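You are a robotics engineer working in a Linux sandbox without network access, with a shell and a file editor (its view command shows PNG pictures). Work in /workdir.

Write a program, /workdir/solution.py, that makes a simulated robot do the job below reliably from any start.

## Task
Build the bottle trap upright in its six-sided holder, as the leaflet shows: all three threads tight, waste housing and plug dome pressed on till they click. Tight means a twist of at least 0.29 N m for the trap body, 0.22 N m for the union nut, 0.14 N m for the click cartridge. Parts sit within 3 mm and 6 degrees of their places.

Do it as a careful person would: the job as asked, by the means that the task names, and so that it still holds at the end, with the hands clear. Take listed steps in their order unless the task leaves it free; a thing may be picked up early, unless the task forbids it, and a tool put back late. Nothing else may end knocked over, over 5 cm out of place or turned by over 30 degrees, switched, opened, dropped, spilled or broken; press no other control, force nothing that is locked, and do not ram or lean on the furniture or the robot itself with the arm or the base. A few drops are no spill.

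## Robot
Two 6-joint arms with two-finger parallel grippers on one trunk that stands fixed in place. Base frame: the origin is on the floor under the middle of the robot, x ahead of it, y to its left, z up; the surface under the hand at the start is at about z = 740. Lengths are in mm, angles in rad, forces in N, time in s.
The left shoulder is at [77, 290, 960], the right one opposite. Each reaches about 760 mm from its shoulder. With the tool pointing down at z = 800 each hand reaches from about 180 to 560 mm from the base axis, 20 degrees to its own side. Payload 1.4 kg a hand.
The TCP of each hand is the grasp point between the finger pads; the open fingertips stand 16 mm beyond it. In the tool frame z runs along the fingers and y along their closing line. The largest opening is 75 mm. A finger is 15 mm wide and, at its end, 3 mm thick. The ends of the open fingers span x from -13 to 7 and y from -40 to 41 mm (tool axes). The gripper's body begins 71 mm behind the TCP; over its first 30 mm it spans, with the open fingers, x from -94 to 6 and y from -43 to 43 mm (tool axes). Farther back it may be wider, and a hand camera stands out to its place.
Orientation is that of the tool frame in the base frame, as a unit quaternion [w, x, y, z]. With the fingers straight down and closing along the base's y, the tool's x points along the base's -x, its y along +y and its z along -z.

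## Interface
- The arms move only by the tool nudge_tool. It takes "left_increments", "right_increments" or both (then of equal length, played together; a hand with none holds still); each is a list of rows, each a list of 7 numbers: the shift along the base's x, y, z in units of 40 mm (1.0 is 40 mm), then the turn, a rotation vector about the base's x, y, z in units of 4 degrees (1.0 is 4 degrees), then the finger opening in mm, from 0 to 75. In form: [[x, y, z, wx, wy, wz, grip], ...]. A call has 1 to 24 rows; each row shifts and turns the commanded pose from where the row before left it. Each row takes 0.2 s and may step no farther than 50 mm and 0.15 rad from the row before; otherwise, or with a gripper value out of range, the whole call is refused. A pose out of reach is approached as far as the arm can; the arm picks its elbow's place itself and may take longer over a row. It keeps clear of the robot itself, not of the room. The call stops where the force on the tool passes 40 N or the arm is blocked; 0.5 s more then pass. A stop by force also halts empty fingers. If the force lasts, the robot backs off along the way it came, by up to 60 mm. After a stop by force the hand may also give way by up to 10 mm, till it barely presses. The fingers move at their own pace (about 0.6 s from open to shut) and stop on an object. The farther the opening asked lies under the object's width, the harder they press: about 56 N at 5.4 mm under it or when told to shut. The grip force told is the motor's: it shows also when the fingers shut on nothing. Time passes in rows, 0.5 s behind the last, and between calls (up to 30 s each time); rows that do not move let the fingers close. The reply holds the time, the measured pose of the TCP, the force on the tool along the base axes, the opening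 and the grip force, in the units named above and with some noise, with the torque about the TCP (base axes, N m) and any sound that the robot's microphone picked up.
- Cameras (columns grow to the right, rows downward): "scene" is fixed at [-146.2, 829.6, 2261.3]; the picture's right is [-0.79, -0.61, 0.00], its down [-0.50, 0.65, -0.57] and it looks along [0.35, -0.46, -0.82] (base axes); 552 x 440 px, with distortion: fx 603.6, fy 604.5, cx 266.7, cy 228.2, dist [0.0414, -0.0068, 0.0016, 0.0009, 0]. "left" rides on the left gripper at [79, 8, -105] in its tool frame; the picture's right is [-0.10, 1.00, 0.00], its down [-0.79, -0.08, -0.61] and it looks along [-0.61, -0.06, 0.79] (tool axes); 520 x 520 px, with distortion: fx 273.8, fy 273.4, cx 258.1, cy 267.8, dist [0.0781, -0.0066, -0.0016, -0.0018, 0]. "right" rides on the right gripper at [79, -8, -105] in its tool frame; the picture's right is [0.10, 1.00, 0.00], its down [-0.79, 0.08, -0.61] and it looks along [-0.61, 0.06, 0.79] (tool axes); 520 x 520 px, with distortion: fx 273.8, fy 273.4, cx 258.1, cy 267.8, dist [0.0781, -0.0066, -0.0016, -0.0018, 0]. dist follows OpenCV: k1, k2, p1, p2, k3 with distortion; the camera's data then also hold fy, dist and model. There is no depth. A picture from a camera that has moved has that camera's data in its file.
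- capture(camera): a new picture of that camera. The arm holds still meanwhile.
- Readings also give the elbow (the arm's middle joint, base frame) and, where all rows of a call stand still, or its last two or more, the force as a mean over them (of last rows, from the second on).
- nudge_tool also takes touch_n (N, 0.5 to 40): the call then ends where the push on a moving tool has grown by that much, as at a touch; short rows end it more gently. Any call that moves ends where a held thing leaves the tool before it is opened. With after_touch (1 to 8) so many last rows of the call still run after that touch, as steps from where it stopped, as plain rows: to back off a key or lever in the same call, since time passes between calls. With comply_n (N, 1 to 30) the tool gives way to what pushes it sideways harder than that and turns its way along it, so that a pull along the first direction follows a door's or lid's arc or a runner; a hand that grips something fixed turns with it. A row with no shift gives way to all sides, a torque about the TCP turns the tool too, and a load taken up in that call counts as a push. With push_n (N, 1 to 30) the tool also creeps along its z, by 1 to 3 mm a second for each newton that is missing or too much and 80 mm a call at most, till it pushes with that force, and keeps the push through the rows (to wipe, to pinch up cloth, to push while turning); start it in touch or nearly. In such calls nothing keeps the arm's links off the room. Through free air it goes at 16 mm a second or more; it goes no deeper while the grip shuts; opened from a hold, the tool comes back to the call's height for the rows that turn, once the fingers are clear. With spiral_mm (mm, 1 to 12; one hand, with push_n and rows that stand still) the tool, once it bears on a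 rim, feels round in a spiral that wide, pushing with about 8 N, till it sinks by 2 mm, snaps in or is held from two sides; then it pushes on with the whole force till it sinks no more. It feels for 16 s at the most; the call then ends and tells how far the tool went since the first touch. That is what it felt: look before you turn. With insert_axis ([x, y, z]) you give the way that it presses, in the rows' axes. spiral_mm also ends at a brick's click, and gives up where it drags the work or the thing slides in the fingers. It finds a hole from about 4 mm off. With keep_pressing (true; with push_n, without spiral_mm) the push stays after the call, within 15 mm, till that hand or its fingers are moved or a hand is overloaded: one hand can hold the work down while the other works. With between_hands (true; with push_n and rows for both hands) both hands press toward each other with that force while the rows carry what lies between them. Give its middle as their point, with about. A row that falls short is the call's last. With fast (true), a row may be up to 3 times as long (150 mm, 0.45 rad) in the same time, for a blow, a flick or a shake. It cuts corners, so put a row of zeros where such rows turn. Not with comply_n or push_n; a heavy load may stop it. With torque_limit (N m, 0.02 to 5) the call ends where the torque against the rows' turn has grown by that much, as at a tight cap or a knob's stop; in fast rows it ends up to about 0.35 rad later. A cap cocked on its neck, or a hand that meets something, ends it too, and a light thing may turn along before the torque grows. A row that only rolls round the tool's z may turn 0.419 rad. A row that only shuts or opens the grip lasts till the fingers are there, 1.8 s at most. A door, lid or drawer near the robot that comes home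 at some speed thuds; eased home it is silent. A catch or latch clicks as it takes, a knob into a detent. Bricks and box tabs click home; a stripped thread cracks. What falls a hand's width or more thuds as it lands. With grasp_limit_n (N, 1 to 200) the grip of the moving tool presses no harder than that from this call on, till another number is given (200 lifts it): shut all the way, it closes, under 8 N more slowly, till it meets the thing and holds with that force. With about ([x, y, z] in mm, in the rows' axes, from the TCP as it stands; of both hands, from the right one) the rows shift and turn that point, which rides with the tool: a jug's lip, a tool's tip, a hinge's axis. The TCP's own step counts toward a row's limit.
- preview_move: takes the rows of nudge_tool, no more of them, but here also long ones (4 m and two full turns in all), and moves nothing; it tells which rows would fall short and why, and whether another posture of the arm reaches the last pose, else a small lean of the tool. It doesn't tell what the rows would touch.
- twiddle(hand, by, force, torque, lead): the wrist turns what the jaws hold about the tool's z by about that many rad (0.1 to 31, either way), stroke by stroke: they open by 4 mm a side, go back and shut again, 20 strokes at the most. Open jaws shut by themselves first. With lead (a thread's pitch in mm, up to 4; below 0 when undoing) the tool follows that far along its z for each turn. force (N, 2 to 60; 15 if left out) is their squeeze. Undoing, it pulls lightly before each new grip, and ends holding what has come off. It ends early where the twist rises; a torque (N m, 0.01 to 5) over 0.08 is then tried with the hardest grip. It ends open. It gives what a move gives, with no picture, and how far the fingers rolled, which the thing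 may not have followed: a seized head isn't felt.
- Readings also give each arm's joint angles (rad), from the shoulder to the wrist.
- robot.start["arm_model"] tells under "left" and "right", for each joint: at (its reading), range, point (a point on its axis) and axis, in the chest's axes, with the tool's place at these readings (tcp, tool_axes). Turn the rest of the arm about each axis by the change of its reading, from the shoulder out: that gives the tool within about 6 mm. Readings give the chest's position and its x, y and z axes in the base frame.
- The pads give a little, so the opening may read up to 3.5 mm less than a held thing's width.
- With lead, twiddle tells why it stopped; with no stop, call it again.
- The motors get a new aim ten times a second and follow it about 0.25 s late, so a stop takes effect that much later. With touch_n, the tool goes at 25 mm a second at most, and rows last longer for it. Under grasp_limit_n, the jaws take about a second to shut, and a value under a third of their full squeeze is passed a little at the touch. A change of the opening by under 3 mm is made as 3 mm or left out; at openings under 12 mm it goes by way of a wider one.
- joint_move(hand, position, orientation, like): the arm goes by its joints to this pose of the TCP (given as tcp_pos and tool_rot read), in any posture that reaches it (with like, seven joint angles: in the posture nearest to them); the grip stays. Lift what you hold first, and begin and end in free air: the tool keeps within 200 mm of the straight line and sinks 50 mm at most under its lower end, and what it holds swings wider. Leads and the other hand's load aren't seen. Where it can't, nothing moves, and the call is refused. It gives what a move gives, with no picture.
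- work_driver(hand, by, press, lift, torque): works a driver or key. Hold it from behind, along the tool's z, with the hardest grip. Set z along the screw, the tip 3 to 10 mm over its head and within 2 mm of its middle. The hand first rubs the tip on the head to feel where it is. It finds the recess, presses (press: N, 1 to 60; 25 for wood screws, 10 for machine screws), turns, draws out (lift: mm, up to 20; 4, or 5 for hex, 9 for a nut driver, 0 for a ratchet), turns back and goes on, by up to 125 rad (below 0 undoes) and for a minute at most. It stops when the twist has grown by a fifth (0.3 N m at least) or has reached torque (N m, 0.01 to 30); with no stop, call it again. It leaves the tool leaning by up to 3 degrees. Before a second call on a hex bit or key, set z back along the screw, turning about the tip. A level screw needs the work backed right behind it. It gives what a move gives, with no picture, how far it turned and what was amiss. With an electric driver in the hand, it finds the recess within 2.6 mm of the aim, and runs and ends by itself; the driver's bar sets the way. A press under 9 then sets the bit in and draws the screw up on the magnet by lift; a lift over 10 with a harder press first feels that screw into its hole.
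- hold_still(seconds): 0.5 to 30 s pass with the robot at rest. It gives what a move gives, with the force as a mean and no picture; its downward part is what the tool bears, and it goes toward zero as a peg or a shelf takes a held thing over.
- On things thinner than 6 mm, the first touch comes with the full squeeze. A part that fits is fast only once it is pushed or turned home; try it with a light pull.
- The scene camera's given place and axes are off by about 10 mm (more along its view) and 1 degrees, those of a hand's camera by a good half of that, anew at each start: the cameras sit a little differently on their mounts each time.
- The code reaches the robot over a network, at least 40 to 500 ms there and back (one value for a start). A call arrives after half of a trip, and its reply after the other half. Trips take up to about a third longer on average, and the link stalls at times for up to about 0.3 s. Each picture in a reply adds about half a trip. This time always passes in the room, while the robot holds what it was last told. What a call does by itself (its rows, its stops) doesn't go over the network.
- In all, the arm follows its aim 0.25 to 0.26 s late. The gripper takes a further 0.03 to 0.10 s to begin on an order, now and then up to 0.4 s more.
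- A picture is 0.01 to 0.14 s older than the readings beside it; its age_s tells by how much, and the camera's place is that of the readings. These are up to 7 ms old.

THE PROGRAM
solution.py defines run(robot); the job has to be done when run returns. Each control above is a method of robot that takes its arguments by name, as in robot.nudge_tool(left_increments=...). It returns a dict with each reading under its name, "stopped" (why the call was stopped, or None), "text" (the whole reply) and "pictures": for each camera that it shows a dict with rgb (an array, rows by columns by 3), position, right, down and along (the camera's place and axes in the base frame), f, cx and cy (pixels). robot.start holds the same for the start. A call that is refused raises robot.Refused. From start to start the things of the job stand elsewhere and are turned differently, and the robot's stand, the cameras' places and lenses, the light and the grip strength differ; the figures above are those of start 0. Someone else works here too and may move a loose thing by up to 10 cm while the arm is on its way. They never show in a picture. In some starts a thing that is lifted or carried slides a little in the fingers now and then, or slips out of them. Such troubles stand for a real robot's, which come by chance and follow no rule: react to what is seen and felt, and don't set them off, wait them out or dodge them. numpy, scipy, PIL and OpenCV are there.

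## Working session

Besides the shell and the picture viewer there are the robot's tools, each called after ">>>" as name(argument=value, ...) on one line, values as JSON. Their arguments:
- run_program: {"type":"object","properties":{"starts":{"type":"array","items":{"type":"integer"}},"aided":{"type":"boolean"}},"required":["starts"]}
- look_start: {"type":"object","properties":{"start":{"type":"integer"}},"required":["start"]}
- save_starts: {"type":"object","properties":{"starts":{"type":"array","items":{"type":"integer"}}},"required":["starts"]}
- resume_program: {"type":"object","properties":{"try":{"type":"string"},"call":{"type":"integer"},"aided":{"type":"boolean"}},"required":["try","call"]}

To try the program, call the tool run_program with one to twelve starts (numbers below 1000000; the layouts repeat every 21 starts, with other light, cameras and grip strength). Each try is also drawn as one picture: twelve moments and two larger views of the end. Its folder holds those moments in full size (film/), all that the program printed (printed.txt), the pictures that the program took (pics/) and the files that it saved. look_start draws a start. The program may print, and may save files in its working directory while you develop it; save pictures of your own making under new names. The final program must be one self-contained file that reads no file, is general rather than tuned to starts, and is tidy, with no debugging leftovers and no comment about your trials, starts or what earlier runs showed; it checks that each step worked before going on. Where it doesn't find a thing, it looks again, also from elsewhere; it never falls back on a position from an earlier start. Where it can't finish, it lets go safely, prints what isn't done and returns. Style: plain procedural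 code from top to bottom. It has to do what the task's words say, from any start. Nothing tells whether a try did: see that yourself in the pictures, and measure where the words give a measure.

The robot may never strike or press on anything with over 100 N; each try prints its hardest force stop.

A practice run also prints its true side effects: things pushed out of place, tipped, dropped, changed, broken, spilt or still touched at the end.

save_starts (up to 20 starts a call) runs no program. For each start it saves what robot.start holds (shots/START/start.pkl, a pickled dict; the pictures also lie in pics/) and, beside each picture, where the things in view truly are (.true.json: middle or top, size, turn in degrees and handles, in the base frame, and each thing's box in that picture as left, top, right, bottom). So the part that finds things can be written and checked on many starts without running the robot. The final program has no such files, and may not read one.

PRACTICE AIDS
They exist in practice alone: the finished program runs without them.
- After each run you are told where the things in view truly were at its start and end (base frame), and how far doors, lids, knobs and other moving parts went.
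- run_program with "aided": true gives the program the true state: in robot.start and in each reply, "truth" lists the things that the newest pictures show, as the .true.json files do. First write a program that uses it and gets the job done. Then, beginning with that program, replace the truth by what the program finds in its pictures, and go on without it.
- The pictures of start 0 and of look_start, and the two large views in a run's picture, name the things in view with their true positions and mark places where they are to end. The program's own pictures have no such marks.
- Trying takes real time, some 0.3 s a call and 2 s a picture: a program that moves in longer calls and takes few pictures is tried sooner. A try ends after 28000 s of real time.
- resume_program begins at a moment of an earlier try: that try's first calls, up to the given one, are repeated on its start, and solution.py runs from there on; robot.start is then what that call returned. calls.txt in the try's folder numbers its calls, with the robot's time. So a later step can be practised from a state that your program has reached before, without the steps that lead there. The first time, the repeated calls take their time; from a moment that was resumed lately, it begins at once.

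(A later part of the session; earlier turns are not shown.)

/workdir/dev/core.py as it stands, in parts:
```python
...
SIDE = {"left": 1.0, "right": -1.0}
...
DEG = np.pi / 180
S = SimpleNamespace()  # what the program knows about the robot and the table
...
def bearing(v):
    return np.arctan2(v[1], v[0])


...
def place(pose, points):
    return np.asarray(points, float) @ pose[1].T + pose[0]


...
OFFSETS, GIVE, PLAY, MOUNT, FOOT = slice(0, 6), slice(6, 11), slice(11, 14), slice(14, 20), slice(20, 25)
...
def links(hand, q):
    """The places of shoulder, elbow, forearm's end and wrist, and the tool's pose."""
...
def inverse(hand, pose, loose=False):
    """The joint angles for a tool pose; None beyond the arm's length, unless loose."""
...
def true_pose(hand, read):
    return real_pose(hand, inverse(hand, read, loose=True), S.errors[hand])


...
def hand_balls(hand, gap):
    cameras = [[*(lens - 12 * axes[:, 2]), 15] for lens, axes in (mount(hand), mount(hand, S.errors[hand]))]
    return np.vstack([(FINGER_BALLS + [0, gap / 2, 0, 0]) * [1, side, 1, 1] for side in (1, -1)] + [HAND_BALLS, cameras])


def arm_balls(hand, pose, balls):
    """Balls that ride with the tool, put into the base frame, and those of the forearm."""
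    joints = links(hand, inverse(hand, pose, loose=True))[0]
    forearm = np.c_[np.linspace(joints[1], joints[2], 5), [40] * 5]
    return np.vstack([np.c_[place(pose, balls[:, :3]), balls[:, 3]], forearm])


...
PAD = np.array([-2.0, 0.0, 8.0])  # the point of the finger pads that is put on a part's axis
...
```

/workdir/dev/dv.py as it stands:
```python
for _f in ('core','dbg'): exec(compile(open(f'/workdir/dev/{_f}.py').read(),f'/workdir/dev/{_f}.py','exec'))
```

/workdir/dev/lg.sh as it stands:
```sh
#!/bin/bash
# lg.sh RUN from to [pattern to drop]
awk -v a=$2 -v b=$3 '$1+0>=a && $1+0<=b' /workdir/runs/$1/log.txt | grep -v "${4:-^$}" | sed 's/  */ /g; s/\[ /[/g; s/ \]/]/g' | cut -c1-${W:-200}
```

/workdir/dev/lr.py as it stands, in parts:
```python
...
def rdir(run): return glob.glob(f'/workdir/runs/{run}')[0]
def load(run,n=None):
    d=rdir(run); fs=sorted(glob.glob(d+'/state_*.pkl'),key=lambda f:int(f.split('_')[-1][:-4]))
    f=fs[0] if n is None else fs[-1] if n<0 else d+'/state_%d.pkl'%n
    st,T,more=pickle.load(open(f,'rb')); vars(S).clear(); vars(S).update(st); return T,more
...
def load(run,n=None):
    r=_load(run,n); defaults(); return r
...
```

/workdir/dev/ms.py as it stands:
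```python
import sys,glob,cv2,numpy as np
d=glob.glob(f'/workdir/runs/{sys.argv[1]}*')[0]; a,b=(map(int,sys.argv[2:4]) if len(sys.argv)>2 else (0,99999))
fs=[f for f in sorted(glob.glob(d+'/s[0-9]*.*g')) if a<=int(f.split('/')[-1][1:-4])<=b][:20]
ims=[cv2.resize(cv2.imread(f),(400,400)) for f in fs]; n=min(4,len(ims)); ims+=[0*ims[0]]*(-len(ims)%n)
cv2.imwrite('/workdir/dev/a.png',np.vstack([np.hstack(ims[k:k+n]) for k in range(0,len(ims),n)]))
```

>>> run_program(starts=[49,50,51,52,53,55,56,57,59,60,61,62], aided=true)

```text
start 49: the program ran to its end; ended at 1439 s after 899 calls; force stops 0; side effects: none; picture: runs/052_start49/film.png
truly, at the start (base frame, mm): trap cup middle [608.0, 56.0, 769.0], turned -25.0 degrees; cup seal middle [465.0, -117.0, 756.0], turned -90.0 degrees; dip tube middle [674.0, 326.0, 790.0], turned -163.0 degrees; cone washer middle [465.0, -185.0, 758.0], turned -90.0 degrees; basin gasket middle [301.0, -336.0, 744.0], turned 102.0 degrees; waste strainer middle [310.0, -229.0, 751.0], turned 171.0 degrees; trap body middle [458.0, 217.0, 766.0], turned 78.0 degrees; union nut middle [655.0, 511.0, 752.0], turned -8.0 degrees; waste housing middle [401.0, 313.0, 764.0], turned -43.0 degrees; click cartridge middle [517.0, -238.0, 753.0], turned 35.0 degrees; plug dome middle [599.0, -217.0, 751.0], turned -65.0 degrees
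truly, at the end (base frame, mm): trap cup middle [520.0, 50.0, 777.0], turned -33.0 degrees; cup seal middle [521.0, 49.0, 794.0], turned -60.0 degrees; dip tube middle [520.0, 50.0, 874.0], turned 164.0 degrees; basin gasket middle [301.0, -336.0, 744.0], turned 102.0 degrees; waste strainer middle [310.0, -229.0, 751.0], turned 171.0 degrees; trap body middle [529.0, 49.0, 832.0], turned -6.0 degrees; union nut middle [520.0, 50.0, 868.0], turned -57.0 degrees; waste housing middle [520.0, 50.0, 933.0], turned -103.0 degrees; click cartridge middle [517.0, -238.0, 753.0], turned 35.0 degrees; plug dome middle [599.0, -217.0, 751.0], turned -65.0 degrees
the housing slipped out of the fingers: trying again
the gasket isn't to be found: trying again
the gasket isn't to be found: trying again
the gasket isn't to be found: trying again
the gasket isn't to be found: trying again
Stopped, as the gasket isn't to be found. Not done: gasket, strainer, cartridge, dome

start 50: the program ran to its end; ended at 1426 s after 917 calls; force stops 0; side effects: none; picture: runs/052_start50/film.png
truly, at the start (base frame, mm): trap cup middle [455.0, 152.0, 769.0], turned 176.0 degrees; cup seal middle [465.0, -267.0, 756.0], turned -90.0 degrees; dip tube middle [610.0, 33.0, 790.0], turned 149.0 degrees; cone washer middle [465.0, -335.0, 758.0], turned -90.0 degrees; basin gasket middle [626.0, -143.0, 744.0], turned 111.0 degrees; waste strainer middle [579.0, -257.0, 751.0], turned 128.0 degrees; trap body middle [329.0, 227.0, 766.0], turned -176.0 degrees; union nut middle [332.0, -91.0, 752.0], turned 150.0 degrees; waste housing middle [646.0, 179.0, 764.0], turned 34.0 degrees; click cartridge middle [341.0, -212.0, 751.0], turned 105.0 degrees; plug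 dome middle [376.0, -508.0, 751.0], turned 77.0 degrees
truly, at the end (base frame, mm): trap cup middle [520.0, -101.0, 777.0], turned 149.0 degrees; dip tube middle [519.0, -101.0, 874.0], turned 139.0 degrees; basin gasket middle [519.0, -102.0, 956.0], turned 110.0 degrees; waste strainer middle [519.0, -101.0, 952.0], turned 148.0 degrees; trap body middle [527.0, -97.0, 832.0], turned 25.0 degrees; union nut middle [520.0, -101.0, 868.0], turned 126.0 degrees; waste housing middle [519.0, -101.0, 933.0], turned -92.0 degrees; click cartridge middle [519.0, -101.0, 955.0], turned -167.0 degrees; plug dome middle [519.0, -101.0, 987.0], turned 130.0 degrees
the body isn't between the fingers: trying again
The trap is built.

start 51: the program ran to its end; ended at 1638 s after 1113 calls; force stops 0; side effects: none; picture: runs/052_start51/film.png
truly, at the start (base frame, mm): trap cup middle [362.0, 163.0, 769.0], turned -175.0 degrees; cup seal middle [470.0, -62.0, 756.0], turned -95.0 degrees; dip tube middle [588.0, 248.0, 790.0], turned -116.0 degrees; cone washer middle [464.0, -142.0, 758.0], turned -94.0 degrees; basin gasket middle [703.0, -251.0, 744.0], turned -15.0 degrees; waste strainer middle [615.0, 162.0, 751.0], turned 172.0 degrees; trap body middle [498.0, 329.0, 766.0], turned 106.0 degrees; union nut middle [389.0, 471.0, 752.0], turned -122.0 degrees; waste housing middle [520.0, 455.0, 764.0], turned 14.0 degrees; click cartridge middle [509.0, 31.0, 759.0], turned 168.0 degrees; plug dome middle [619.0, -26.0, 751.0], turned -5.0 degrees
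truly, at the end (base frame, mm): trap cup middle [521.0, 100.0, 777.0], turned -150.0 degrees; dip tube middle [521.0, 100.0, 874.0], turned -142.0 degrees; cone washer middle [521.0, 100.0, 872.0], turned -73.0 degrees; basin gasket middle [522.0, 101.0, 956.0], turned 36.0 degrees; waste strainer middle [522.0, 101.0, 952.0], turned -156.0 degrees; trap body middle [527.0, 105.0, 832.0], turned 39.0 degrees; union nut middle [521.0, 100.0, 868.0], turned 179.0 degrees; waste housing middle [521.0, 100.0, 932.0], turned -24.0 degrees; click cartridge middle [521.0, 100.0, 955.0], turned 177.0 degrees; plug dome middle [522.0, 100.0, 987.0], turned -9.0 degrees
the dome slipped out of the fingers: trying again
The trap is built.

start 52: the program ran to its end; ended at 1435 s after 1034 calls; force stops 0; side effects: none; picture: runs/052_start52/film.png
truly, at the start (base frame, mm): trap cup middle [409.0, 144.0, 769.0], turned 0.0 degrees; cup seal middle [465.0, -67.0, 756.0], turned -90.0 degrees; dip tube middle [450.0, 490.0, 790.0], turned 126.0 degrees; cone washer middle [464.0, -146.0, 758.0], turned -94.0 degrees; basin gasket middle [580.0, 222.0, 744.0], turned -67.0 degrees; waste strainer middle [304.0, -155.0, 751.0], turned -145.0 degrees; trap body middle [399.0, 356.0, 766.0], turned -52.0 degrees; union nut middle [480.0, 259.0, 752.0], turned -167.0 degrees; waste housing middle [516.0, 377.0, 764.0], turned 66.0 degrees; click cartridge middle [674.0, -302.0, 751.0], turned 10.0 degrees; plug dome middle [587.0, -36.0, 751.0], turned 156.0 degrees
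truly, at the end (base frame, mm): trap cup middle [521.0, 100.0, 777.0], turned -30.0 degrees; dip tube middle [520.0, 101.0, 874.0], turned 67.0 degrees; basin gasket middle [521.0, 101.0, 956.0], turned -66.0 degrees; waste strainer middle [519.0, 100.0, 952.0], turned -111.0 degrees; trap body middle [527.0, 106.0, 832.0], turned 43.0 degrees; union nut middle [521.0, 100.0, 868.0], turned 168.0 degrees; waste housing middle [520.0, 101.0, 932.0], turned 27.0 degrees; click cartridge middle [520.0, 101.0, 955.0], turned 94.0 degrees; plug dome middle [520.0, 101.0, 987.0], turned 164.0 degrees
The trap is built.

start 53: the program ran to its end; ended at 1659 s after 1104 calls; force stops 0; side effects: none; picture: runs/052_start53/film.png
truly, at the start (base frame, mm): trap cup middle [369.0, 216.0, 769.0], turned 171.0 degrees; cup seal middle [462.0, -67.0, 756.0], turned -90.0 degrees; dip tube middle [387.0, 143.0, 790.0], turned 172.0 degrees; cone washer middle [468.0, -145.0, 758.0], turned -87.0 degrees; basin gasket middle [622.0, 115.0, 744.0], turned -2.0 degrees; waste strainer middle [615.0, -210.0, 751.0], turned 157.0 degrees; trap body middle [478.0, 366.0, 766.0], turned -168.0 degrees; union nut middle [613.0, 220.0, 752.0], turned 40.0 degrees; waste housing middle [652.0, 376.0, 764.0], turned 123.0 degrees; click cartridge middle [342.0, -73.0, 751.0], turned 173.0 degrees; plug dome middle [478.0, -349.0, 751.0], turned -82.0 degrees
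truly, at the end (base frame, mm): trap cup middle [520.0, 100.0, 777.0], turned -150.0 degrees; dip tube middle [521.0, 100.0, 874.0], turned 165.0 degrees; basin gasket middle [521.0, 101.0, 956.0], turned 15.0 degrees; waste strainer middle [521.0, 99.0, 952.0], turned 164.0 degrees; trap body middle [527.0, 106.0, 832.0], turned 42.0 degrees; union nut middle [520.0, 100.0, 868.0], turned 30.0 degrees; waste housing middle [521.0, 100.0, 932.0], turned 77.0 degrees; click cartridge middle [521.0, 100.0, 955.0], turned -143.0 degrees; plug dome middle [521.0, 100.0, 987.0], turned -46.0 degrees
the cup doesn't go on the holder: trying again
no clear way for the left hand: trying again
The trap is built.

start 55: the program ran to its end; ended at 522 s after 303 calls; force stops 0; side effects: none; picture: runs/052_start55/film.png
truly, at the start (base frame, mm): trap cup middle [456.0, -204.0, 769.0], turned -33.0 degrees; cup seal middle [515.0, -317.0, 756.0], turned -90.0 degrees; dip tube middle [527.0, 190.0, 790.0], turned -65.0 degrees; cone washer middle [515.0, -385.0, 758.0], turned -90.0 degrees; basin gasket middle [468.0, -11.0, 744.0], turned 20.0 degrees; waste strainer middle [399.0, -449.0, 751.0], turned 21.0 degrees; trap body middle [615.0, -6.0, 766.0], turned -22.0 degrees; union nut middle [430.0, 257.0, 752.0], turned -60.0 degrees; waste housing middle [435.0, 155.0, 764.0], turned 42.0 degrees; click cartridge middle [314.0, -336.0, 751.0], turned 84.0 degrees; plug dome middle [672.0, -327.0, 751.0], turned 174.0 degrees
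truly, at the end (base frame, mm): trap cup middle [570.0, -150.0, 777.0], turned -30.0 degrees; cup seal middle [570.0, -151.0, 794.0], turned -58.0 degrees; dip tube middle [527.0, 190.0, 790.0], turned -65.0 degrees; cone washer middle [515.0, -385.0, 758.0], turned -90.0 degrees; basin gasket middle [468.0, -11.0, 744.0], turned 20.0 degrees; waste strainer middle [399.0, -449.0, 751.0], turned 21.0 degrees; trap body middle [571.0, -142.0, 838.0], turned 82.0 degrees; union nut middle [430.0, 257.0, 752.0], turned -60.0 degrees; waste housing middle [435.0, 155.0, 764.0], turned 42.0 degrees; click cartridge middle [314.0, -336.0, 751.0], turned 84.0 degrees; plug dome middle [672.0, -327.0, 751.0], turned 174.0 degrees
the body isn't between the fingers: trying again
Stopped, as the body isn't between the fingers. Not done: body, tube, washer, nut, housing, gasket, strainer, cartridge, dome

start 56: the program ran to its end; ended at 1373 s after 910 calls; force stops 0; side effects: none; picture: runs/052_start56/film.png
truly, at the start (base frame, mm): trap cup middle [359.0, 132.0, 769.0], turned -26.0 degrees; cup seal middle [462.0, -61.0, 756.0], turned -92.0 degrees; dip tube middle [460.0, 485.0, 790.0], turned -129.0 degrees; cone washer middle [465.0, -135.0, 758.0], turned -90.0 degrees; basin gasket middle [669.0, -235.0, 744.0], turned 137.0 degrees; waste strainer middle [583.0, -170.0, 751.0], turned 90.0 degrees; trap body middle [520.0, 277.0, 766.0], turned 152.0 degrees; union nut middle [654.0, 381.0, 752.0], turned -98.0 degrees; waste housing middle [544.0, 430.0, 764.0], turned 10.0 degrees; click cartridge middle [435.0, -354.0, 751.0], turned -174.0 degrees; plug dome middle [326.0, -179.0, 751.0], turned 114.0 degrees
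truly, at the end (base frame, mm): trap cup middle [521.0, 100.0, 777.0], turned -30.0 degrees; dip tube middle [521.0, 101.0, 874.0], turned 169.0 degrees; basin gasket middle [522.0, 100.0, 956.0], turned 150.0 degrees; waste strainer middle [521.0, 100.0, 952.0], turned 129.0 degrees; trap body middle [523.0, 108.0, 832.0], turned 75.0 degrees; union nut middle [521.0, 100.0, 868.0], turned -122.0 degrees; waste housing middle [521.0, 101.0, 932.0], turned -30.0 degrees; click cartridge middle [521.0, 101.0, 955.0], turned -143.0 degrees; plug dome middle [521.0, 101.0, 987.0], turned 151.0 degrees
The trap is built.

start 57: the program ran to its end; ended at 1781 s after 935 calls; force stops 0; side effects: none; picture: runs/052_start57/film.png
truly, at the start (base frame, mm): trap cup middle [501.0, 322.0, 769.0], turned 36.0 degrees; cup seal middle [467.0, -69.0, 756.0], turned -91.0 degrees; dip tube middle [410.0, 530.0, 790.0], turned -35.0 degrees; cone washer middle [461.0, -156.0, 758.0], turned -91.0 degrees; basin gasket middle [606.0, -369.0, 744.0], turned 109.0 degrees; waste strainer middle [661.0, -137.0, 751.0], turned -71.0 degrees; trap body middle [301.0, 142.0, 766.0], turned 86.0 degrees; union nut middle [401.0, 58.0, 752.0], turned -139.0 degrees; waste housing middle [586.0, 233.0, 764.0], turned -177.0 degrees; click cartridge middle [584.0, 21.0, 751.0], turned -152.0 degrees; plug dome middle [373.0, -339.0, 751.0], turned 124.0 degrees
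truly, at the end (base frame, mm): trap cup middle [521.0, 100.0, 777.0], turned 30.0 degrees; dip tube middle [521.0, 101.0, 874.0], turned -89.0 degrees; basin gasket middle [520.0, 101.0, 956.0], turned 158.0 degrees; waste strainer middle [520.0, 101.0, 952.0], turned -44.0 degrees; trap body middle [527.0, 106.0, 832.0], turned 45.0 degrees; union nut middle [521.0, 100.0, 868.0], turned -133.0 degrees; waste housing middle [521.0, 101.0, 933.0], turned 164.0 degrees; click cartridge middle [521.0, 101.0, 955.0], turned -132.0 degrees; plug dome middle [521.0, 101.0, 987.0], turned 144.0 degrees
The trap is built.

start 59: the program ran to its end; ended at 1441 s after 1013 calls; force stops 0; side effects: none; picture: runs/052_start59/film.png
truly, at the start (base frame, mm): trap cup middle [582.0, 221.0, 769.0], turned -102.0 degrees; cup seal middle [465.0, -167.0, 756.0], turned -90.0 degrees; dip tube middle [466.0, 90.0, 790.0], turned -87.0 degrees; cone washer middle [468.0, -236.0, 758.0], turned -89.0 degrees; basin gasket middle [550.0, -117.0, 744.0], turned 114.0 degrees; waste strainer middle [454.0, -453.0, 751.0], turned 61.0 degrees; trap body middle [322.0, 278.0, 766.0], turned 124.0 degrees; union nut middle [347.0, -34.0, 752.0], turned -46.0 degrees; waste housing middle [407.0, 401.0, 764.0], turned -82.0 degrees; click cartridge middle [573.0, -223.0, 751.0], turned -142.0 degrees; plug dome middle [648.0, -441.0, 751.0], turned 19.0 degrees
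truly, at the end (base frame, mm): trap cup middle [520.0, 1.0, 777.0], turned -150.0 degrees; dip tube middle [520.0, 0.0, 874.0], turned -103.0 degrees; basin gasket middle [520.0, 1.0, 956.0], turned 127.0 degrees; waste strainer middle [520.0, -1.0, 952.0], turned 102.0 degrees; trap body middle [528.0, 5.0, 832.0], turned 31.0 degrees; union nut middle [520.0, 1.0, 868.0], turned -62.0 degrees; waste housing middle [520.0, 0.0, 932.0], turned -130.0 degrees; click cartridge middle [520.0, 0.0, 955.0], turned 176.0 degrees; plug dome middle [520.0, 0.0, 987.0], turned 68.0 degrees
the seal slipped out of the fingers: trying again
The trap is built.

start 60: the program ran to its end; ended at 157 s after 71 calls; force stops 0; side effects: none; picture: runs/052_start60/film.png
truly, at the start (base frame, mm): trap cup middle [498.0, 173.0, 769.0], turned 74.0 degrees; cup seal middle [465.0, -267.0, 756.0], turned -90.0 degrees; dip tube middle [438.0, 327.0, 790.0], turned -125.0 degrees; cone washer middle [465.0, -343.0, 758.0], turned -93.0 degrees; basin gasket middle [378.0, -384.0, 744.0], turned -154.0 degrees; waste strainer middle [620.0, -434.0, 751.0], turned -120.0 degrees; trap body middle [389.0, 166.0, 766.0], turned 91.0 degrees; union nut middle [546.0, 53.0, 752.0], turned -64.0 degrees; waste housing middle [592.0, 291.0, 764.0], turned 80.0 degrees; click cartridge middle [636.0, -319.0, 751.0], turned 142.0 degrees; plug dome middle [583.0, -235.0, 751.0], turned 31.0 degrees
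truly, at the end (base frame, mm): trap cup middle [498.0, 173.0, 769.0], turned 74.0 degrees; cup seal middle [465.0, -267.0, 756.0], turned -90.0 degrees; dip tube middle [438.0, 327.0, 790.0], turned -125.0 degrees; cone washer middle [465.0, -343.0, 758.0], turned -93.0 degrees; basin gasket middle [378.0, -384.0, 744.0], turned -154.0 degrees; waste strainer middle [620.0, -434.0, 751.0], turned -120.0 degrees; trap body middle [389.0, 166.0, 766.0], turned 91.0 degrees; union nut middle [546.0, 53.0, 752.0], turned -64.0 degrees; waste housing middle [592.0, 291.0, 764.0], turned 80.0 degrees; click cartridge middle [636.0, -319.0, 751.0], turned 142.0 degrees; plug dome middle [583.0, -235.0, 751.0], turned 31.0 degrees
Stopped, as the left hand was stopped on its way. Not done: cup, seal, body, tube, washer, nut, housing, gasket, strainer, cartridge, dome

start 61: the program ran to its end; ended at 1476 s after 995 calls; force stops 0; side effects: none; picture: runs/052_start61/film.png
truly, at the start (base frame, mm): trap cup middle [647.0, 428.0, 769.0], turned 82.0 degrees; cup seal middle [465.0, -67.0, 756.0], turned -90.0 degrees; dip tube middle [522.0, 420.0, 790.0], turned -92.0 degrees; cone washer middle [463.0, -145.0, 758.0], turned -93.0 degrees; basin gasket middle [607.0, -31.0, 744.0], turned -7.0 degrees; waste strainer middle [302.0, -277.0, 751.0], turned 104.0 degrees; trap body middle [423.0, 502.0, 766.0], turned 141.0 degrees; union nut middle [358.0, 261.0, 752.0], turned 175.0 degrees; waste housing middle [365.0, 160.0, 764.0], turned -86.0 degrees; click cartridge middle [410.0, 5.0, 751.0], turned -144.0 degrees; plug dome middle [616.0, -311.0, 751.0], turned 50.0 degrees
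truly, at the end (base frame, mm): trap cup middle [521.0, 100.0, 777.0], turned 30.0 degrees; dip tube middle [521.0, 101.0, 874.0], turned -131.0 degrees; basin gasket middle [520.0, 101.0, 956.0], turned -5.0 degrees; waste strainer middle [521.0, 101.0, 952.0], turned 158.0 degrees; trap body middle [519.0, 108.0, 832.0], turned 104.0 degrees; union nut middle [521.0, 100.0, 868.0], turned 151.0 degrees; waste housing middle [521.0, 101.0, 933.0], turned -76.0 degrees; click cartridge middle [521.0, 101.0, 955.0], turned 159.0 degrees; plug dome middle [521.0, 101.0, 987.0], turned -155.0 degrees
The trap is built.

start 62: the program ran to its end; ended at 1775 s after 1086 calls; force stops 0; side effects: none; picture: runs/052_start62/film.png
truly, at the start (base frame, mm): trap cup middle [377.0, -185.0, 769.0], turned -69.0 degrees; cup seal middle [357.0, -308.0, 756.0], turned -136.0 degrees; dip tube middle [686.0, 96.0, 790.0], turned 88.0 degrees; cone washer middle [304.0, -354.0, 758.0], turned -135.0 degrees; basin gasket middle [569.0, -334.0, 744.0], turned -137.0 degrees; waste strainer middle [432.0, -448.0, 751.0], turned 163.0 degrees; trap body middle [537.0, -18.0, 766.0], turned 106.0 degrees; union nut middle [445.0, -110.0, 752.0], turned -74.0 degrees; waste housing middle [657.0, -81.0, 764.0], turned -72.0 degrees; click cartridge middle [314.0, -132.0, 751.0], turned -143.0 degrees; plug dome middle [419.0, -580.0, 751.0], turned 13.0 degrees; leaflet middle [717.0, -433.0, 873.0], turned -127.0 degrees
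truly, at the end (base frame, mm): trap cup middle [509.0, -226.0, 777.0], turned -76.0 degrees; cup seal middle [508.0, -226.0, 794.0], turned -158.0 degrees; dip tube middle [509.0, -227.0, 874.0], turned -53.0 degrees; basin gasket middle [509.0, -226.0, 956.0], turned -127.0 degrees; waste strainer middle [509.0, -226.0, 952.0], turned -176.0 degrees; trap body middle [517.0, -224.0, 832.0], turned 15.0 degrees; union nut middle [509.0, -226.0, 868.0], turned -101.0 degrees; waste housing middle [509.0, -227.0, 933.0], turned 9.0 degrees; click cartridge middle [509.0, -227.0, 955.0], turned -179.0 degrees; plug dome middle [509.0, -227.0, 987.0], turned 68.0 degrees
the housing slipped out of the fingers: trying again
The trap is built.
```

```bash
cd /workdir/dev; ./sm.sh 052_start{49,50,51,52,53,55,56,57,59,60,61,62}; cat ../runs/052_start60/log.txt | cut -c1-330
```

```text
052_start49 | 85 CUP L s.78 | 147 SEAL FIND@150 miss@196 s.50 s.49 | 233 BODY L s.73 741deg s.77 | 343 TUBE L s.74 | 400 WASHER L s.82 | 464 NUT L s.70 737deg s.75 | 592 HOUSING !607 TR@607 FIND@607 | 612 HOUSING L click s.65 | 670 GASKET FIND@673 TR@721 FIND@721 TR@765 FIND@765 TR@809 FIND@809 TR@853 FIND@853 TR@897 | END 899 cpu282
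052_start50 | 87 CUP L s.81 | 140 SEAL s.59 s.59 | 177 BODY L s.78 TR@252 140deg s.74 | 279 TUBE L s.71 | 325 WASHER L s.80 | 375 NUT l60 L s.74 733deg s.74 | 511 HOUSING mv:housing l10 L click s.73 | 613 GASKET s.65 s.68 | 645 STRAINER L s.71 | 694 CARTRIDGE L s.70 1442deg s.73 | 846 DOME L click s.61 | END 917 cpu152
052_start51 | 118 CUP mv:cartridge l6 L s.72 | 201 SEAL s.40 PR L s.51 PR L s.48 PR L s.49 | 311 BODY mv:body l8 L s.60 738deg s.69 | 428 TUBE L s.57 | 491 WASHER L s.71 | 546 NUT L s.67 739deg s.69 | 669 HOUSING L click s.62 | 747 GASKET s.53 s.54 | 794 STRAINER L s.64 | 843 CARTRIDGE l22 L s.66 1440deg s.70 | 1010 DOME !1033 TR@1033 FIND@1033 | 1040 DOME L click s.53 | END 1113 cpu190
052_start52 | 88 CUP L s.68 | 133 SEAL s.47 s.44 | 173 BODY mv:body l8 L s.56 739deg s.70 | 299 TUBE L s.55 | 358 WASHER L s.71 | 415 NUT l56 L s.61 739deg s.65 | 564 HOUSING L click s.54 | 628 GASKET s.54 s.55 | 662 STRAINER L s.60 | 706 CARTRIDGE mv:cartridge l8 l21 l22 L s.59 1463deg s.60 | 975 DOME L click s.46 | END 1034 cpu179
052_start53 | 85 CUP l6 l4 l1 l4 l6 l6 l5 TR@252 l7 | 266 CUP L s.80 | 310 SEAL s.53 s.53 | 367 BODY L s.67 737deg s.75 | 465 TUBE L s.67 | 515 WASHER L s.75 | 586 NUT L s.73 739deg s.74 | 699 HOUSING L click s.68 | 766 GASKET TR@767 | 767 GASKET miss@773 s.49 s.49 | 808 STRAINER L s.64 | 856 CARTRIDGE L s.75 1461deg s.77 | 1011 DOME mv:dome l5 L click s.52 | END 1104 cpu181
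052_start55 | 88 CUP L s.74 | 133 SEAL miss@142 s.45 s.46 | 196 BODY mv:body l10 L s.63 TR@290 TR@302 | END 303 cpu101
052_start56 | 85 CUP FIND@88 miss@94 L s.78 | 139 SEAL s.67 s.66 | 179 BODY L s.65 738deg s.75 | 278 TUBE L s.64 | 343 WASHER L s.75 | 401 NUT L s.74 731deg s.65 | 515 HOUSING L click s.74 | 578 GASKET s.64 s.63 | 617 STRAINER L s.68 | 664 CARTRIDGE l23 L s.73 1465deg s.74 | 853 DOME L click s.56 | END 910 cpu149
052_start57 | 85 CUP L s.74 | 126 SEAL s.56 s.56 | 162 BODY L s.58 733deg s.75 | 249 TUBE L s.69 | 306 WASHER L s.82 | 369 NUT L s.73 735deg s.68 | 491 HOUSING L click s.68 | 550 GASKET s.52 s.52 | 595 STRAINER L s.65 | 641 CARTRIDGE mv:cartridge l10 L s.72 1450deg s.74 | 831 DOME mv:dome l5 FIND@867 miss@873 L click s.47 | END 935 cpu171
052_start59 | 85 CUP L s.74 | 146 SEAL !165 TR@165 FIND@165 | 170 SEAL s.47 s.48 | 205 BODY L s.69 740deg s.72 | 300 TUBE L s.65 | 358 WASHER L s.68 | 421 NUT L s.72 736deg s.76 | 537 HOUSING L click s.58 | 600 GASKET s.53 s.54 | 643 STRAINER L s.64 | 691 CARTRIDGE mv:cartridge L l23 L s.65 1518deg s.48 | 935 DOME L click s.59 | END 1013 cpu172
052_start60 oa TR@69 | END 71 cpu11
052_start61 | 86 CUP L s.76 | 139 SEAL s.55 s.54 | 188 BODY L s.51 733deg s.80 | 285 TUBE L s.58 | 350 WASHER L s.80 | 403 NUT L s.64 734deg s.66 | 515 HOUSING L click s.64 | 585 GASKET s.63 s.63 | 628 STRAINER L s.64 | 681 CARTRIDGE mv:cartridge L L s.76 1460deg s.63 | 891 DOME mv:dome l8 L click s.53 | END 995 cpu202
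052_start62 | 87 CUP L s.67 | 128 SEAL s.60 s.59 | 178 BODY mv:body l-11 L s.42 734deg s.69 | 283 TUBE mv:tube l10 L s.54 | 373 WASHER L s.68 | 421 NUT L s.66 737deg s.67 | 543 HOUSING !560 TR@560 FIND@560 | 566 HOUSING mv:housing l8 l3 l2 l3 l4 l4 L click s.61 | 760 GASKET s.54 s.52 | 805 STRAINER L s.63 | 854 CARTRIDGE L s.63 1472deg s.70 | 1018 DOME L click s.53 | END 1086 cpu191
  67   !! None left hand out of reach, approached as far as the arm can: row 9 (row 9: the arm would meet the other arm; short by 6.0 mm and 0.052 rad)
  68   !! None left hand out of reach, approached as far as the arm can: row 1 (row 1: the arm would meet the other arm; short by 11.0 mm and 0.087 rad)
  69   !! None left hand out of reach, approached as far as the arm can: row 1 (row 1: the arm would meet the other arm; short by 10.0 mm and 0.087 rad)
  69   TROUBLE the left hand was stopped on its way
  71  END t156 cpu11
```

```bash
cd /workdir/dev; export OMP_NUM_THREADS=1; cat > t25.py <<'E'
exec(open('lr.py').read())
np.set_printoptions(suppress=True,linewidth=200,precision=1)
R=pickle.load(open(rdir('052_start60')+'/rec.pkl','rb'))
load('052_start50',87)
for r in R[-8:]:
    if r[0]=='n':
        rd=r[2]; B={h:arm_balls(h,rd[h],hand_balls(h,75)) for h in SIDE}
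        L={h:links(h,inverse(h,rd[h],True))[0] for h in SIDE}
        D=cdist(B['left'][:,:3],B['right'][:,:3])-B['right'][:,3]-B['left'][:,3:]; i,j=np.unravel_index(D.argmin(),D.shape)
        print(r[1],rd['left'][0],rd['right'][0],'apart %.0f'%D.min(),i,j,len(D),B['left'][i],B['right'][j],'elbows',L['left'][1],L['right'][1])
E
python3 t25.py; grep -h "other arm" ../runs/04[69]*/log.txt ../runs/052*/log.txt | cut -c1-200 | head; W=200 ./lg.sh 052_start55 270 310; W=200 ./lg.sh 052_start50 200 279
```

```text
61 [576.8 222.1 904.8] [ 210.5 -481.8 1010.1] apart 486 58 58 63 [ 274.1  244.7 1131.    40. ] [  24.4 -256.4 1212.8   40. ] elbows [ 274.1  244.7 1131. ] [  24.4 -256.4 1212.8]
63 [576.6 221.9 904.7] [289.3 -20.9 938.2] apart 160 59 19 63 [ 335.3  228.9 1132.3   40. ] [ 285.1   42.  1036.4   16. ] elbows [ 274.3  244.7 1130.8] [  85.6 -269.1 1223.2]
65 [576.6 221.9 904.7] [264.9  69.  941.4] apart 106 59 19 63 [ 335.3  229.  1132.3   40. ] [ 320.7   96.2 1040.3   16. ] elbows [ 274.3  244.7 1130.8] [ 117.6 -179.1 1198.2]
67 [564.7 114.2 902. ] [264.8  69.2 941.5] apart 82 60 19 63 [ 363.2  180.7 1141.5   40. ] [ 320.4   96.2 1040.6   16. ] elbows [ 246.3  226.7 1152.9] [ 117.3 -179.4 1198.4]
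68 [564.6 114.2 901.9] [264.9  69.2 941.5] apart 82 60 19 63 [ 363.1  180.7 1141.5   40. ] [ 320.4   96.3 1040.6   16. ] elbows [ 246.2  226.7 1153. ] [ 117.4 -179.4 1198.3]
69 [564.6 114.2 901.9] [264.9  69.2 941.5] apart 82 60 19 63 [ 363.1  180.7 1141.5   40. ] [ 320.4   96.3 1040.6   16. ] elbows [ 246.2  226.7 1153. ] [ 117.4 -179.4 1198.3]
70 [ 216.6  462.8 1008.3] [264.9  69.3 941.5] apart 209 58 51 63 [  26.4  265.5 1215.    40. ] [ 216.8   60.9 1140.4   40. ] elbows [  26.4  265.5 1215. ] [ 117.4 -179.3 1198.3]
71 [ 216.1  462.5 1008.3] [ 211.9 -484.  1012. ] apart 442 58 58 63 [  26.1  265.1 1214.9   40. ] [  25.2 -257.2 1213.1   40. ] elbows [  26.1  265.1 1214.9] [  25.2 -257.2 1213.1]
  67   !! None left hand out of reach, approached as far as the arm can: row 9 (row 9: the arm would meet the other arm; short by 6.0 mm and 0.052 rad)
  68   !! None left hand out of reach, approached as far as the arm can: row 1 (row 1: the arm would meet the other arm; short by 11.0 mm and 0.087 rad)
  69   !! None left hand out of reach, approached as far as the arm can: row 1 (row 1: the arm would meet the other arm; short by 10.0 mm and 0.087 rad)
 271 lowered 6.9 of 6.0 at [561.8 -150. 873.1] lag [-2.4 0.7 -3.7] F [-4.2, -0.6, 4.2] T [-0.08, 0.3, -0.01] gap 39.1
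 274 ===== check_seat body right t472 cpu98
 276 reg r [-2. -2.6 1.1] 0.70/72
 276 reg l [-2.9 -0.5 -0.1] 0.57/215
 276 see body 0.63(0.59)/475 moved [0.2 0.5 -0.4] at [0.2 0.5 97.6] lean [0.7 0.5] T[body [570.0, -141.0] yaw 91.0 tilt 0 z [802.0, 874.0]]
 276 SEAT body 0.63 [0.2 0.5 5.6] [0.7 0.5]
 276 ===== tighten body t472 cpu99
 277 strokes [37. 76. -44.]
 279 reg r [-1.4 -1.7 0.6] 0.66/330
 281 reg r [-1.2 -1.6 0.6] 0.64/338
 288 send1 at [571.5 -148.4 881.7] lag [-2.5 -1.1 -1.7] F [-4.5, 0.3, -0.3] T [-0.02, -0.06, 0.03] gap 0.0
 290 TROUBLE the body isn't between the fingers
 290 ===== tighten body t498 cpu100
 290 strokes [37. 76. -44.]
 292 reg r [-0.9 -1.5 0.3] 0.65/332
 294 reg r [-1.2 -1.9 1.] 0.60/347
 300 send1 at [570.2 -147.2 881.] lag [-0.5 -0.7 -1.4] F [2.8, 1.6, 0.3] T [-0.06, 0.02, 0.01] gap 0.0
 302 TROUBLE the body isn't between the fingers
 303 END t522 cpu101 T[cup [570.0, -150.0] yaw -30.0 tilt 0 z [748.0, 806.0]] T[seal [570.0, -151.0] yaw -58.0 tilt 0 z [792.0, 796.0]] T[body [571.0, -142.0] yaw 82.0 tilt 0 z [802.0, 874.0]]
 200 watch right [439. -206. 848.]
 202 reg l [-0. -1.5 0.3] 0.67/78
 202 reg r [-0.7 -0.1 3.3] 0.56/298
 202 see cup 0.75(0.69)/176 moved [0.1 -0.1 -0.3] at [0.1 -0.1 65.7] lean [0.5 -0.] T[cup [520.0, -100.0] yaw 151.0 tilt 0 z [748.0, 806.0]]
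 202 see body 0.69(0.66)/358 moved [-1.4 0.4 0.2] at [-2.5 -2. 89.1] lean [0.6 0.1] T[body [525.0, -97.0] yaw 32.0 tilt 0 z [829.0, 901.0]]
 206 reg l [-1.4 -0.7 1.5] 0.66/104
 206 reg r [-1. -0.3 3.6] 0.57/298
 206 see cup 0.80(0.79)/156 moved [0.3 0.4 0.] at [0.4 0.3 65.7] lean [0.8 -0.] T[cup [520.0, -100.0] yaw 151.0 tilt 0 z [748.0, 806.0]]
 206 see body 0.74(0.74)/312 moved [-0.3 -0.1 0.4] at [-0.2 -0.1 74.2] lean [-0. -0.2] T[body [526.0, -96.0] yaw 32.0 tilt 1 z [814.0, 887.0]]
 212 lowered 6.8 of 6.0 at [515.4 -94.2 873.4] lag [1. 1.2 -5.4] F [-2.0, 1.2, 4.3] T [0.16, 0.27, 0.0] gap 39.0
 215 ===== check_seat body left t348 cpu94
 217 reg l [-0.8 -0.9 0.1] 0.61/68
 217 reg r [-0.7 -0.1 3.2] 0.60/254
 217 see body 0.78(0.75)/354 moved [0.8 0. -0.5] at [0.8 0. 97.5] lean [0.7 0.1] T[body [528.0, -96.0] yaw 32.0 tilt 0 z [802.0, 874.0]]
 217 SEAT body 0.78 [0.8 0. 5.5] [0.7 0.1]
 217 ===== tighten body t348 cpu94
 219 strokes [22. 83. -37.]
 221 reg r [-2.1 0.1 0.6] 0.80/314
 223 reg r [-1.7 -0.7 0.9] 0.75/301
 230 send24 at [516.1 -99.4 877.4] lag [0.3 3. -0.1] F [-5.6, -4.3, 0.6] T [-0.03, 0.02, 0.08] gap 39.5
 234 send24 at [516.5 -99.2 875.] lag [-0.1 2.8 1.3] F [-8.3, -4.6, -0.2] T [-0.04, 0.0, 0.04] gap 39.3
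 238 send24 at [516.1 -98.2 871.9] lag [0.3 1.8 3.4] F [-7.6, -3.8, -1.0] T [-0.02, -0.02, 0.06] gap 39.3
 242 send24 at [516.1 -98.8 871.6] lag [0.3 2.4 2.6] F [-4.8, -3.2, -0.7] T [-0.03, 0.03, 0.06] gap 39.3
 246 send24 at [515.3 -98.4 871.3] lag [1.1 2. 1.9] F [-6.9, -4.4, 0.5] T [0.03, 0.06, 0.1] gap 39.1
 250 send1 at [520.3 -103.7 868.5] lag [0. 0. 0.9] F [-1.8, -0.5, 3.4] T [-0.01, -0.01, 0.06] gap 46.4
 252 TROUBLE the body isn't between the fingers
 252 ===== tighten body t439 cpu95
 252 strokes [22. 83. -37.]
 254 reg r [-1.1 -1.4 5.3] 0.56/301
 256 reg r [-0.9 -1.5 5.9] 0.54/301
 266 send24 at [515.5 -99. 872.7] lag [1.1 2.5 -3.3] F [-3.0, -1.2, 1.2] T [0.06, 0.06, 0.01] gap 39.0
 270 send24 at [518.7 -104.1 871.6] lag [0. 0. 0.] F [-5.2, -1.7, -0.4] T [0.02, -0.02, -0.05] gap 39.1
 271 send1 at [519.2 -103.6 871.] lag [-0.4 -0.4 -1.8] F [1.7, 0.9, 4.1] T [-0.01, 0.0, 0.01] gap 39.1
 272 send1 at [519.3 -103.8 871.1] lag [-0.6 -0.2 -1.9] F [4.5, 0.0, 3.1] T [-0.05, 0.01, 0.09] gap 39.1
 273 send1 at [519.1 -104. 870.8] lag [-0.6 0.1 -1.6] F [-7.4, -3.6, 1.1] T [0.04, -0.03, 0.44] gap 39.1
 274 send1 at [519.5 -103.9 871.] lag [-1. 0.1 -1.7] F [-0.7, -0.8, 1.7] T [0.07, -0.02, 0.61] gap 39.1
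 275 send1 at [518.9 -103.4 871.6] lag [-0.6 -0.4 -2.4] F [8.8, 1.8, 5.6] T [0.07, 0.63, 0.91] gap 39.1
 276 send1 at [518.8 -102.7 871.7] lag [0.1 -0.7 -0.] F [-3.7, -2.3, 0.6] T [0.02, -0.05, 0.07] gap 39.1
 278 screwed body 140
 278 ===== check_seat body right t478 cpu97
 279 reg r [0.1 -0.3 -0.5] 0.72/120
 279 see body 0.74(0.74)/251 moved [0.7 0.6 -0.9] at [0.7 0.6 91.1] lean [0.6 -0.1] T[body [528.0, -97.0] yaw 25.0 tilt 0 z [796.0, 868.0]]
 279 SEAT body 0.74 [0.7 0.6 -0.9] [0.6 -0.1]
 279 ===== build_in tube t478 cpu97
 279 direct tube 62 0.84
 279 take tube right 0 [30. 48. 0.] q2 1.12
```

```bash
cd /workdir/dev; export OMP_NUM_THREADS=1; cat > t25.py <<'E'
exec(open('lr.py').read())
np.set_printoptions(suppress=True,linewidth=200,precision=2)
for run,st,lo,hi,h in (('052_start55',276,277,289,'right'),('052_start50',217,243,251,'left')):
  R=pickle.load(open(rdir(run)+'/rec.pkl','rb')); load(run,st); print(S.errors[h][OFFSETS]/DEG)
  for r in R:
    if r[0]=='n' and lo<=r[1]<=hi:
        t=true_pose(h,r[2][h]); c=true_pose(h,r[3][h]); print(r[1],'pad',place(t,PAD),'cmd',place(c,PAD),'q',inverse(h,r[2][h],True),'head %.0f'%(bearing(-t[1][:,0])/DEG),r[4][h][0])
E
python3 t25.py; ls ../runs/052_start55/film; sed -n 282,290p ../runs/052_start55/calls.txt
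```

```text
[ 0.25  0.27  0.01 -6.16  0.21  0.42]
277 pad [ 542.88 -156.43  910.47] cmd [ 538.59 -156.37  908.61] q [ 0.28  0.41  1.89 -0.03  1.58 -0.01] head 17 [2.8, 1.8, -0.5]
278 pad [ 554.52 -154.04  910.01] cmd [ 551.95 -154.55  907.54] q [ 0.27  0.61  1.4   0.57  1.56 -0.01] head 16 [-7.0, -1.4, -0.4]
280 pad [ 572.88 -149.03  873.65] cmd [ 570.56 -147.72  871.18] q [ 0.27  0.73  1.34  0.51  1.56 -0.01] head 16 [-3.4, -1.0, 0.3]
282 pad [ 572.08 -148.05  872.65] cmd [ 569.08 -147.03  869.68] q [ 0.27  0.72  1.35  0.51  1.56 -0.01] head 16 [1.3, 0.2, 0.4]
283 pad [ 571.16 -147.53  870.8 ] cmd [ 568.07 -146.92  868.79] q [ 0.27  0.73  1.35  0.5   1.56 -0.01] head 16 [3.0, 0.7, 0.5]
284 pad [ 570.43 -147.64  870.56] cmd [ 567.62 -147.13  869.  ] q [ 0.27  0.72  1.35  0.51  1.56 -0.01] head 16 [2.7, 1.1, 0.2]
285 pad [ 570.43 -147.64  870.56] cmd [ 567.62 -147.13  869.  ] q [ 0.27  0.72  1.35  0.51  1.56 -0.01] head 16 [2.2, 0.8, 0.4]
286 pad [ 571.6  -148.07  872.09] cmd [ 567.65 -147.41  869.63] q [ 0.15  1.05  0.7   1.19  0.97 -1.08] head 76 [-8.6, -0.3, 0.1]
287 pad [ 570.6  -143.15  875.06] cmd [ 567.65 -147.41  869.63] q [ 0.15  1.04  0.73  1.16  0.94 -1.08] head 76 [1.3, 0.8, 1.8]
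288 pad [ 573.13 -141.98  876.78] cmd [ 570.6  -143.15  875.04] q [ 0.15  1.05  0.71  1.17  0.93 -1.07] head 76 [-4.5, 0.3, -0.3]
289 pad [ 574.35 -142.07  878.24] cmd [ 570.6  -143.15  875.04] q [ 0.15  1.06  0.68  1.19  0.93 -1.07] head 76 [-5.1, -0.2, -1.1]
[ 0.04  0.78 -0.01  2.5   0.79 -0.61]
243 pad [ 219.49  471.99 1006.67] cmd [ 217.98  473.07 1002.93] q [-0.87 -0.31  1.95  1.13  1.53 -0.06] head 45 [0.9, -0.9, -0.9]
244 pad [ 219.49  471.99 1006.67] cmd [ 217.98  473.07 1002.93] q [-0.87 -0.31  1.95  1.13  1.53 -0.06] head 45 [0.9, -0.1, -0.3]
245 pad [ 219.49  471.99 1006.67] cmd [ 217.98  473.07 1002.93] q [-0.87 -0.31  1.95  1.13  1.53 -0.06] head 45 [0.0, 0.8, 0.2]
246 pad [ 219.49  471.99 1006.67] cmd [ 217.98  473.07 1002.93] q [-0.87 -0.31  1.95  1.13  1.53 -0.06] head 45 [0.9, -1.1, 0.0]
247 pad [ 219.49  471.99 1006.67] cmd [ 217.98  473.07 1002.93] q [-0.87 -0.31  1.95  1.13  1.53 -0.06] head 45 [0.5, -0.3, -0.2]
248 pad [ 219.49  471.99 1006.67] cmd [ 217.98  473.07 1002.93] q [-0.87 -0.31  1.95  1.13  1.53 -0.06] head 45 [1.4, 0.0, 0.4]
249 pad [ 219.49  471.99 1006.67] cmd [ 217.98  473.07 1002.93] q [-0.87 -0.31  1.95  1.13  1.53 -0.06] head 45 [0.8, 0.2, -0.6]
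250 pad [ 219.46  471.94 1006.67] cmd [ 217.98  473.07 1002.93] q [-0.87 -0.31  1.95  1.13  1.53 -0.06] head 45 [0.9, 0.3, -0.5]
251 pad [ 219.49  471.99 1006.67] cmd [ 217.98  473.07 1002.93] q [-0.87 -0.31  1.95  1.13  1.53 -0.06] head 45 [0.2, -0.5, 0.3]
00_0s.png
01_19s.png
02_47s.png
03_78s.png
04_104s.png
05_133s.png
06_160s.png
07_229s.png
08_285s.png
09_361s.png
10_447s.png
11_522s.png
282 486.3 s nudge_tool
283 487.4 s nudge_tool
284 488.4 s nudge_tool
285 489.5 s nudge_tool
286 492.4 s nudge_tool
287 494.1 s nudge_tool
288 495.1 s nudge_tool
289 496.6 s nudge_tool
290 498.4 s nudge_tool
```

```bash
cd /workdir/dev; export OMP_NUM_THREADS=1; W=330 ./lg.sh 052_start49 0 86 | cut -c1-420; W=250 ./lg.sh 052_start49 147 200 'reg '; W=250 ./lg.sh 052_start49 668 770 'reg '; python3 ms.py 052_start49 148 152; cp a.png b.png; python3 ms.py 052_start49 671 675; python3 -c "
import cv2,numpy as np
a=cv2.imread('a.png');b=cv2.imread('b.png');cv2.imwrite('a.png',np.hstack([b,a]))"
```

```text
 85 found 40 missing [] cup 0.62[607. 55. 769.] seal 0.71[464. -118. 755.] body 0.66[456. 209. 768.] tube 0.46[678. 326. 787.] washer 0.51[460. -189. 760.] nut 0.57[652. 510. 754.] housing 0.76[400. 312. 766.] gasket 0.49[301. -337. 747.] strainer 0.53[311. -229. 752.] cartridge 0.41[509. -239. 749.] dome 0.57[597. -217. 751.]
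 85 holder [519.66 48.45 740.] -0.23069187491479895 leaflet [698.79 25.95 739.99] T[cup [608.0, 56.0] yaw -25.0 tilt 0 z [740.0, 798.0]] T[seal [465.0, -117.0] yaw -90.0 tilt 0 z [754.0, 758.0]] T[body [458.0, 217.0] yaw 78.0 tilt 92 z [725.0, 806.0]] T[tube [674.0, 326.0] yaw -163.0 tilt 0 z [740.0, 840.0]] T[washer [465.0, -18
 85 ===== build_in cup t149 cpu69
 85 direct cup 64 0.94
 85 take cup left 0 [330. 37. 0.] q2 1.12
 147 see cup 0.78(0.78)/174 moved [-0.4 0.8 -0.7] at [-0.4 0.8 36.3] lean [0.9 -0.2] T[cup [520.0, 50.0] yaw -30.0 tilt 0 z [748.0, 806.0]]
 147 SEAT cup 0.78 [-0.4 0.8 -0.7] [0.9 -0.2]
 147 ===== build_in seal t244 cpu72
 147 direct seal 345 0.49
 147 take seal right 1 [90. 37. 0.] q2 1.52
 150 resting seal 14 0.00/0 [0. 0. 0.] [0. 0. 0.] T[seal [465.0, -117.0] yaw -90.0 tilt 0 z [754.0, 758.0]]
 150 FIND AGAIN seal [464. -118. 755.] T[seal [465.0, -117.0] yaw -90.0 tilt 0 z [754.0, 758.0]]
 156 found 2 missing ['seal'] seal 0.00
 164 found 6 missing ['seal'] seal 0.00
 196 found 22 missing ['gasket', 'strainer'] seal 0.84[463. -117. 757.] body 0.63[456. 209. 768.] tube 0.52[678. 325. 787.] washer 0.60[466. -191. 757.] nut 0.57[653. 510. 753.] housing 0.73[400. 312. 766.] gasket 0.00[301. -337. 747.] strainer 0.42[
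 196 found again [463. -117. 755.] [0. -0. 1.] T[seal [465.0, -117.0] yaw -90.0 tilt 0 z [754.0, 758.0]]
 196 taken False gap 74.7
 196 direct seal 352 0.55
 196 take seal left 1 [285. 30. 0.] q2 1.07
 199 resting seal 14 0.89/128 [2.4 -1.7 -2.8] [-0.1 0.1 0.] T[seal [465.0, -117.0] yaw -90.0 tilt 0 z [754.0, 758.0]]
 668 ===== check_seat housing left t1014 cpu174
 670 see housing 0.65(0.65)/216 moved [0.8 -0.1 -0.8] at [0.8 -0.1 191.7] lean [0.6 0.] T[housing [520.0, 50.0] yaw -103.0 tilt 0 z [908.0, 957.0]]
 670 SEAT housing 0.65 [0.8 -0.1 -0.8] [0.6 0.]
 670 ===== build_in gasket t1014 cpu174
 670 direct gasket 202 0.59
 670 take gasket right 0 [300. 48. 0.] q2 2.65
 673 resting gasket 14 0.00/0 [0. 0. 0.] [0. 0. 0.] T[gasket [301.0, -336.0] yaw 102.0 tilt 0 z [740.0, 748.0]]
 673 FIND AGAIN gasket [301. -337. 747.] T[gasket [301.0, -336.0] yaw 102.0 tilt 0 z [740.0, 748.0]]
 681 found 2 missing ['gasket'] gasket 0.00
 689 found 6 missing ['gasket'] gasket 0.00
 721 found 22 missing ['gasket'] gasket 0.00 strainer 0.60[308. -233. 752.] cartridge 0.58[510. -228. 756.] dome 0.54[519. 49. 771.]
 721 TROUBLE the gasket isn't to be found
 721 FIND AGAIN gasket [301. -337. 740.] T[gasket [301.0, -336.0] yaw 102.0 tilt 0 z [740.0, 748.0]]
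 725 found 2 missing ['gasket'] gasket 0.00
 733 found 6 missing ['gasket'] gasket 0.00
 765 found 22 missing ['gasket', 'dome'] gasket 0.00 strainer 0.57[308. -235. 752.] cartridge 0.49[507. -235. 754.] dome 0.51[519. 49. 771.]
 765 TROUBLE the gasket isn't to be found
 765 FIND AGAIN gasket [301. -337. 740.] T[gasket [301.0, -336.0] yaw 102.0 tilt 0 z [740.0, 748.0]]
 769 found 2 missing ['gasket'] gasket 0.00Traceback (most recent call last):
  File "/workdir/dev/ms.py", line 4, in <module>
    ims=[cv2.resize(cv2.imread(f),(400,400)) for f in fs]; n=min(4,len(ims)); ims+=[0*ims[0]]*(-len(ims)%n)
                                                                                      ~~~^^^
IndexError: list index out of range
Traceback (most recent call last):
  File "/workdir/dev/ms.py", line 4, in <module>
    ims=[cv2.resize(cv2.imread(f),(400,400)) for f in fs]; n=min(4,len(ims)); ims+=[0*ims[0]]*(-len(ims)%n)
                                                                                      ~~~^^^
IndexError: list index out of range
```

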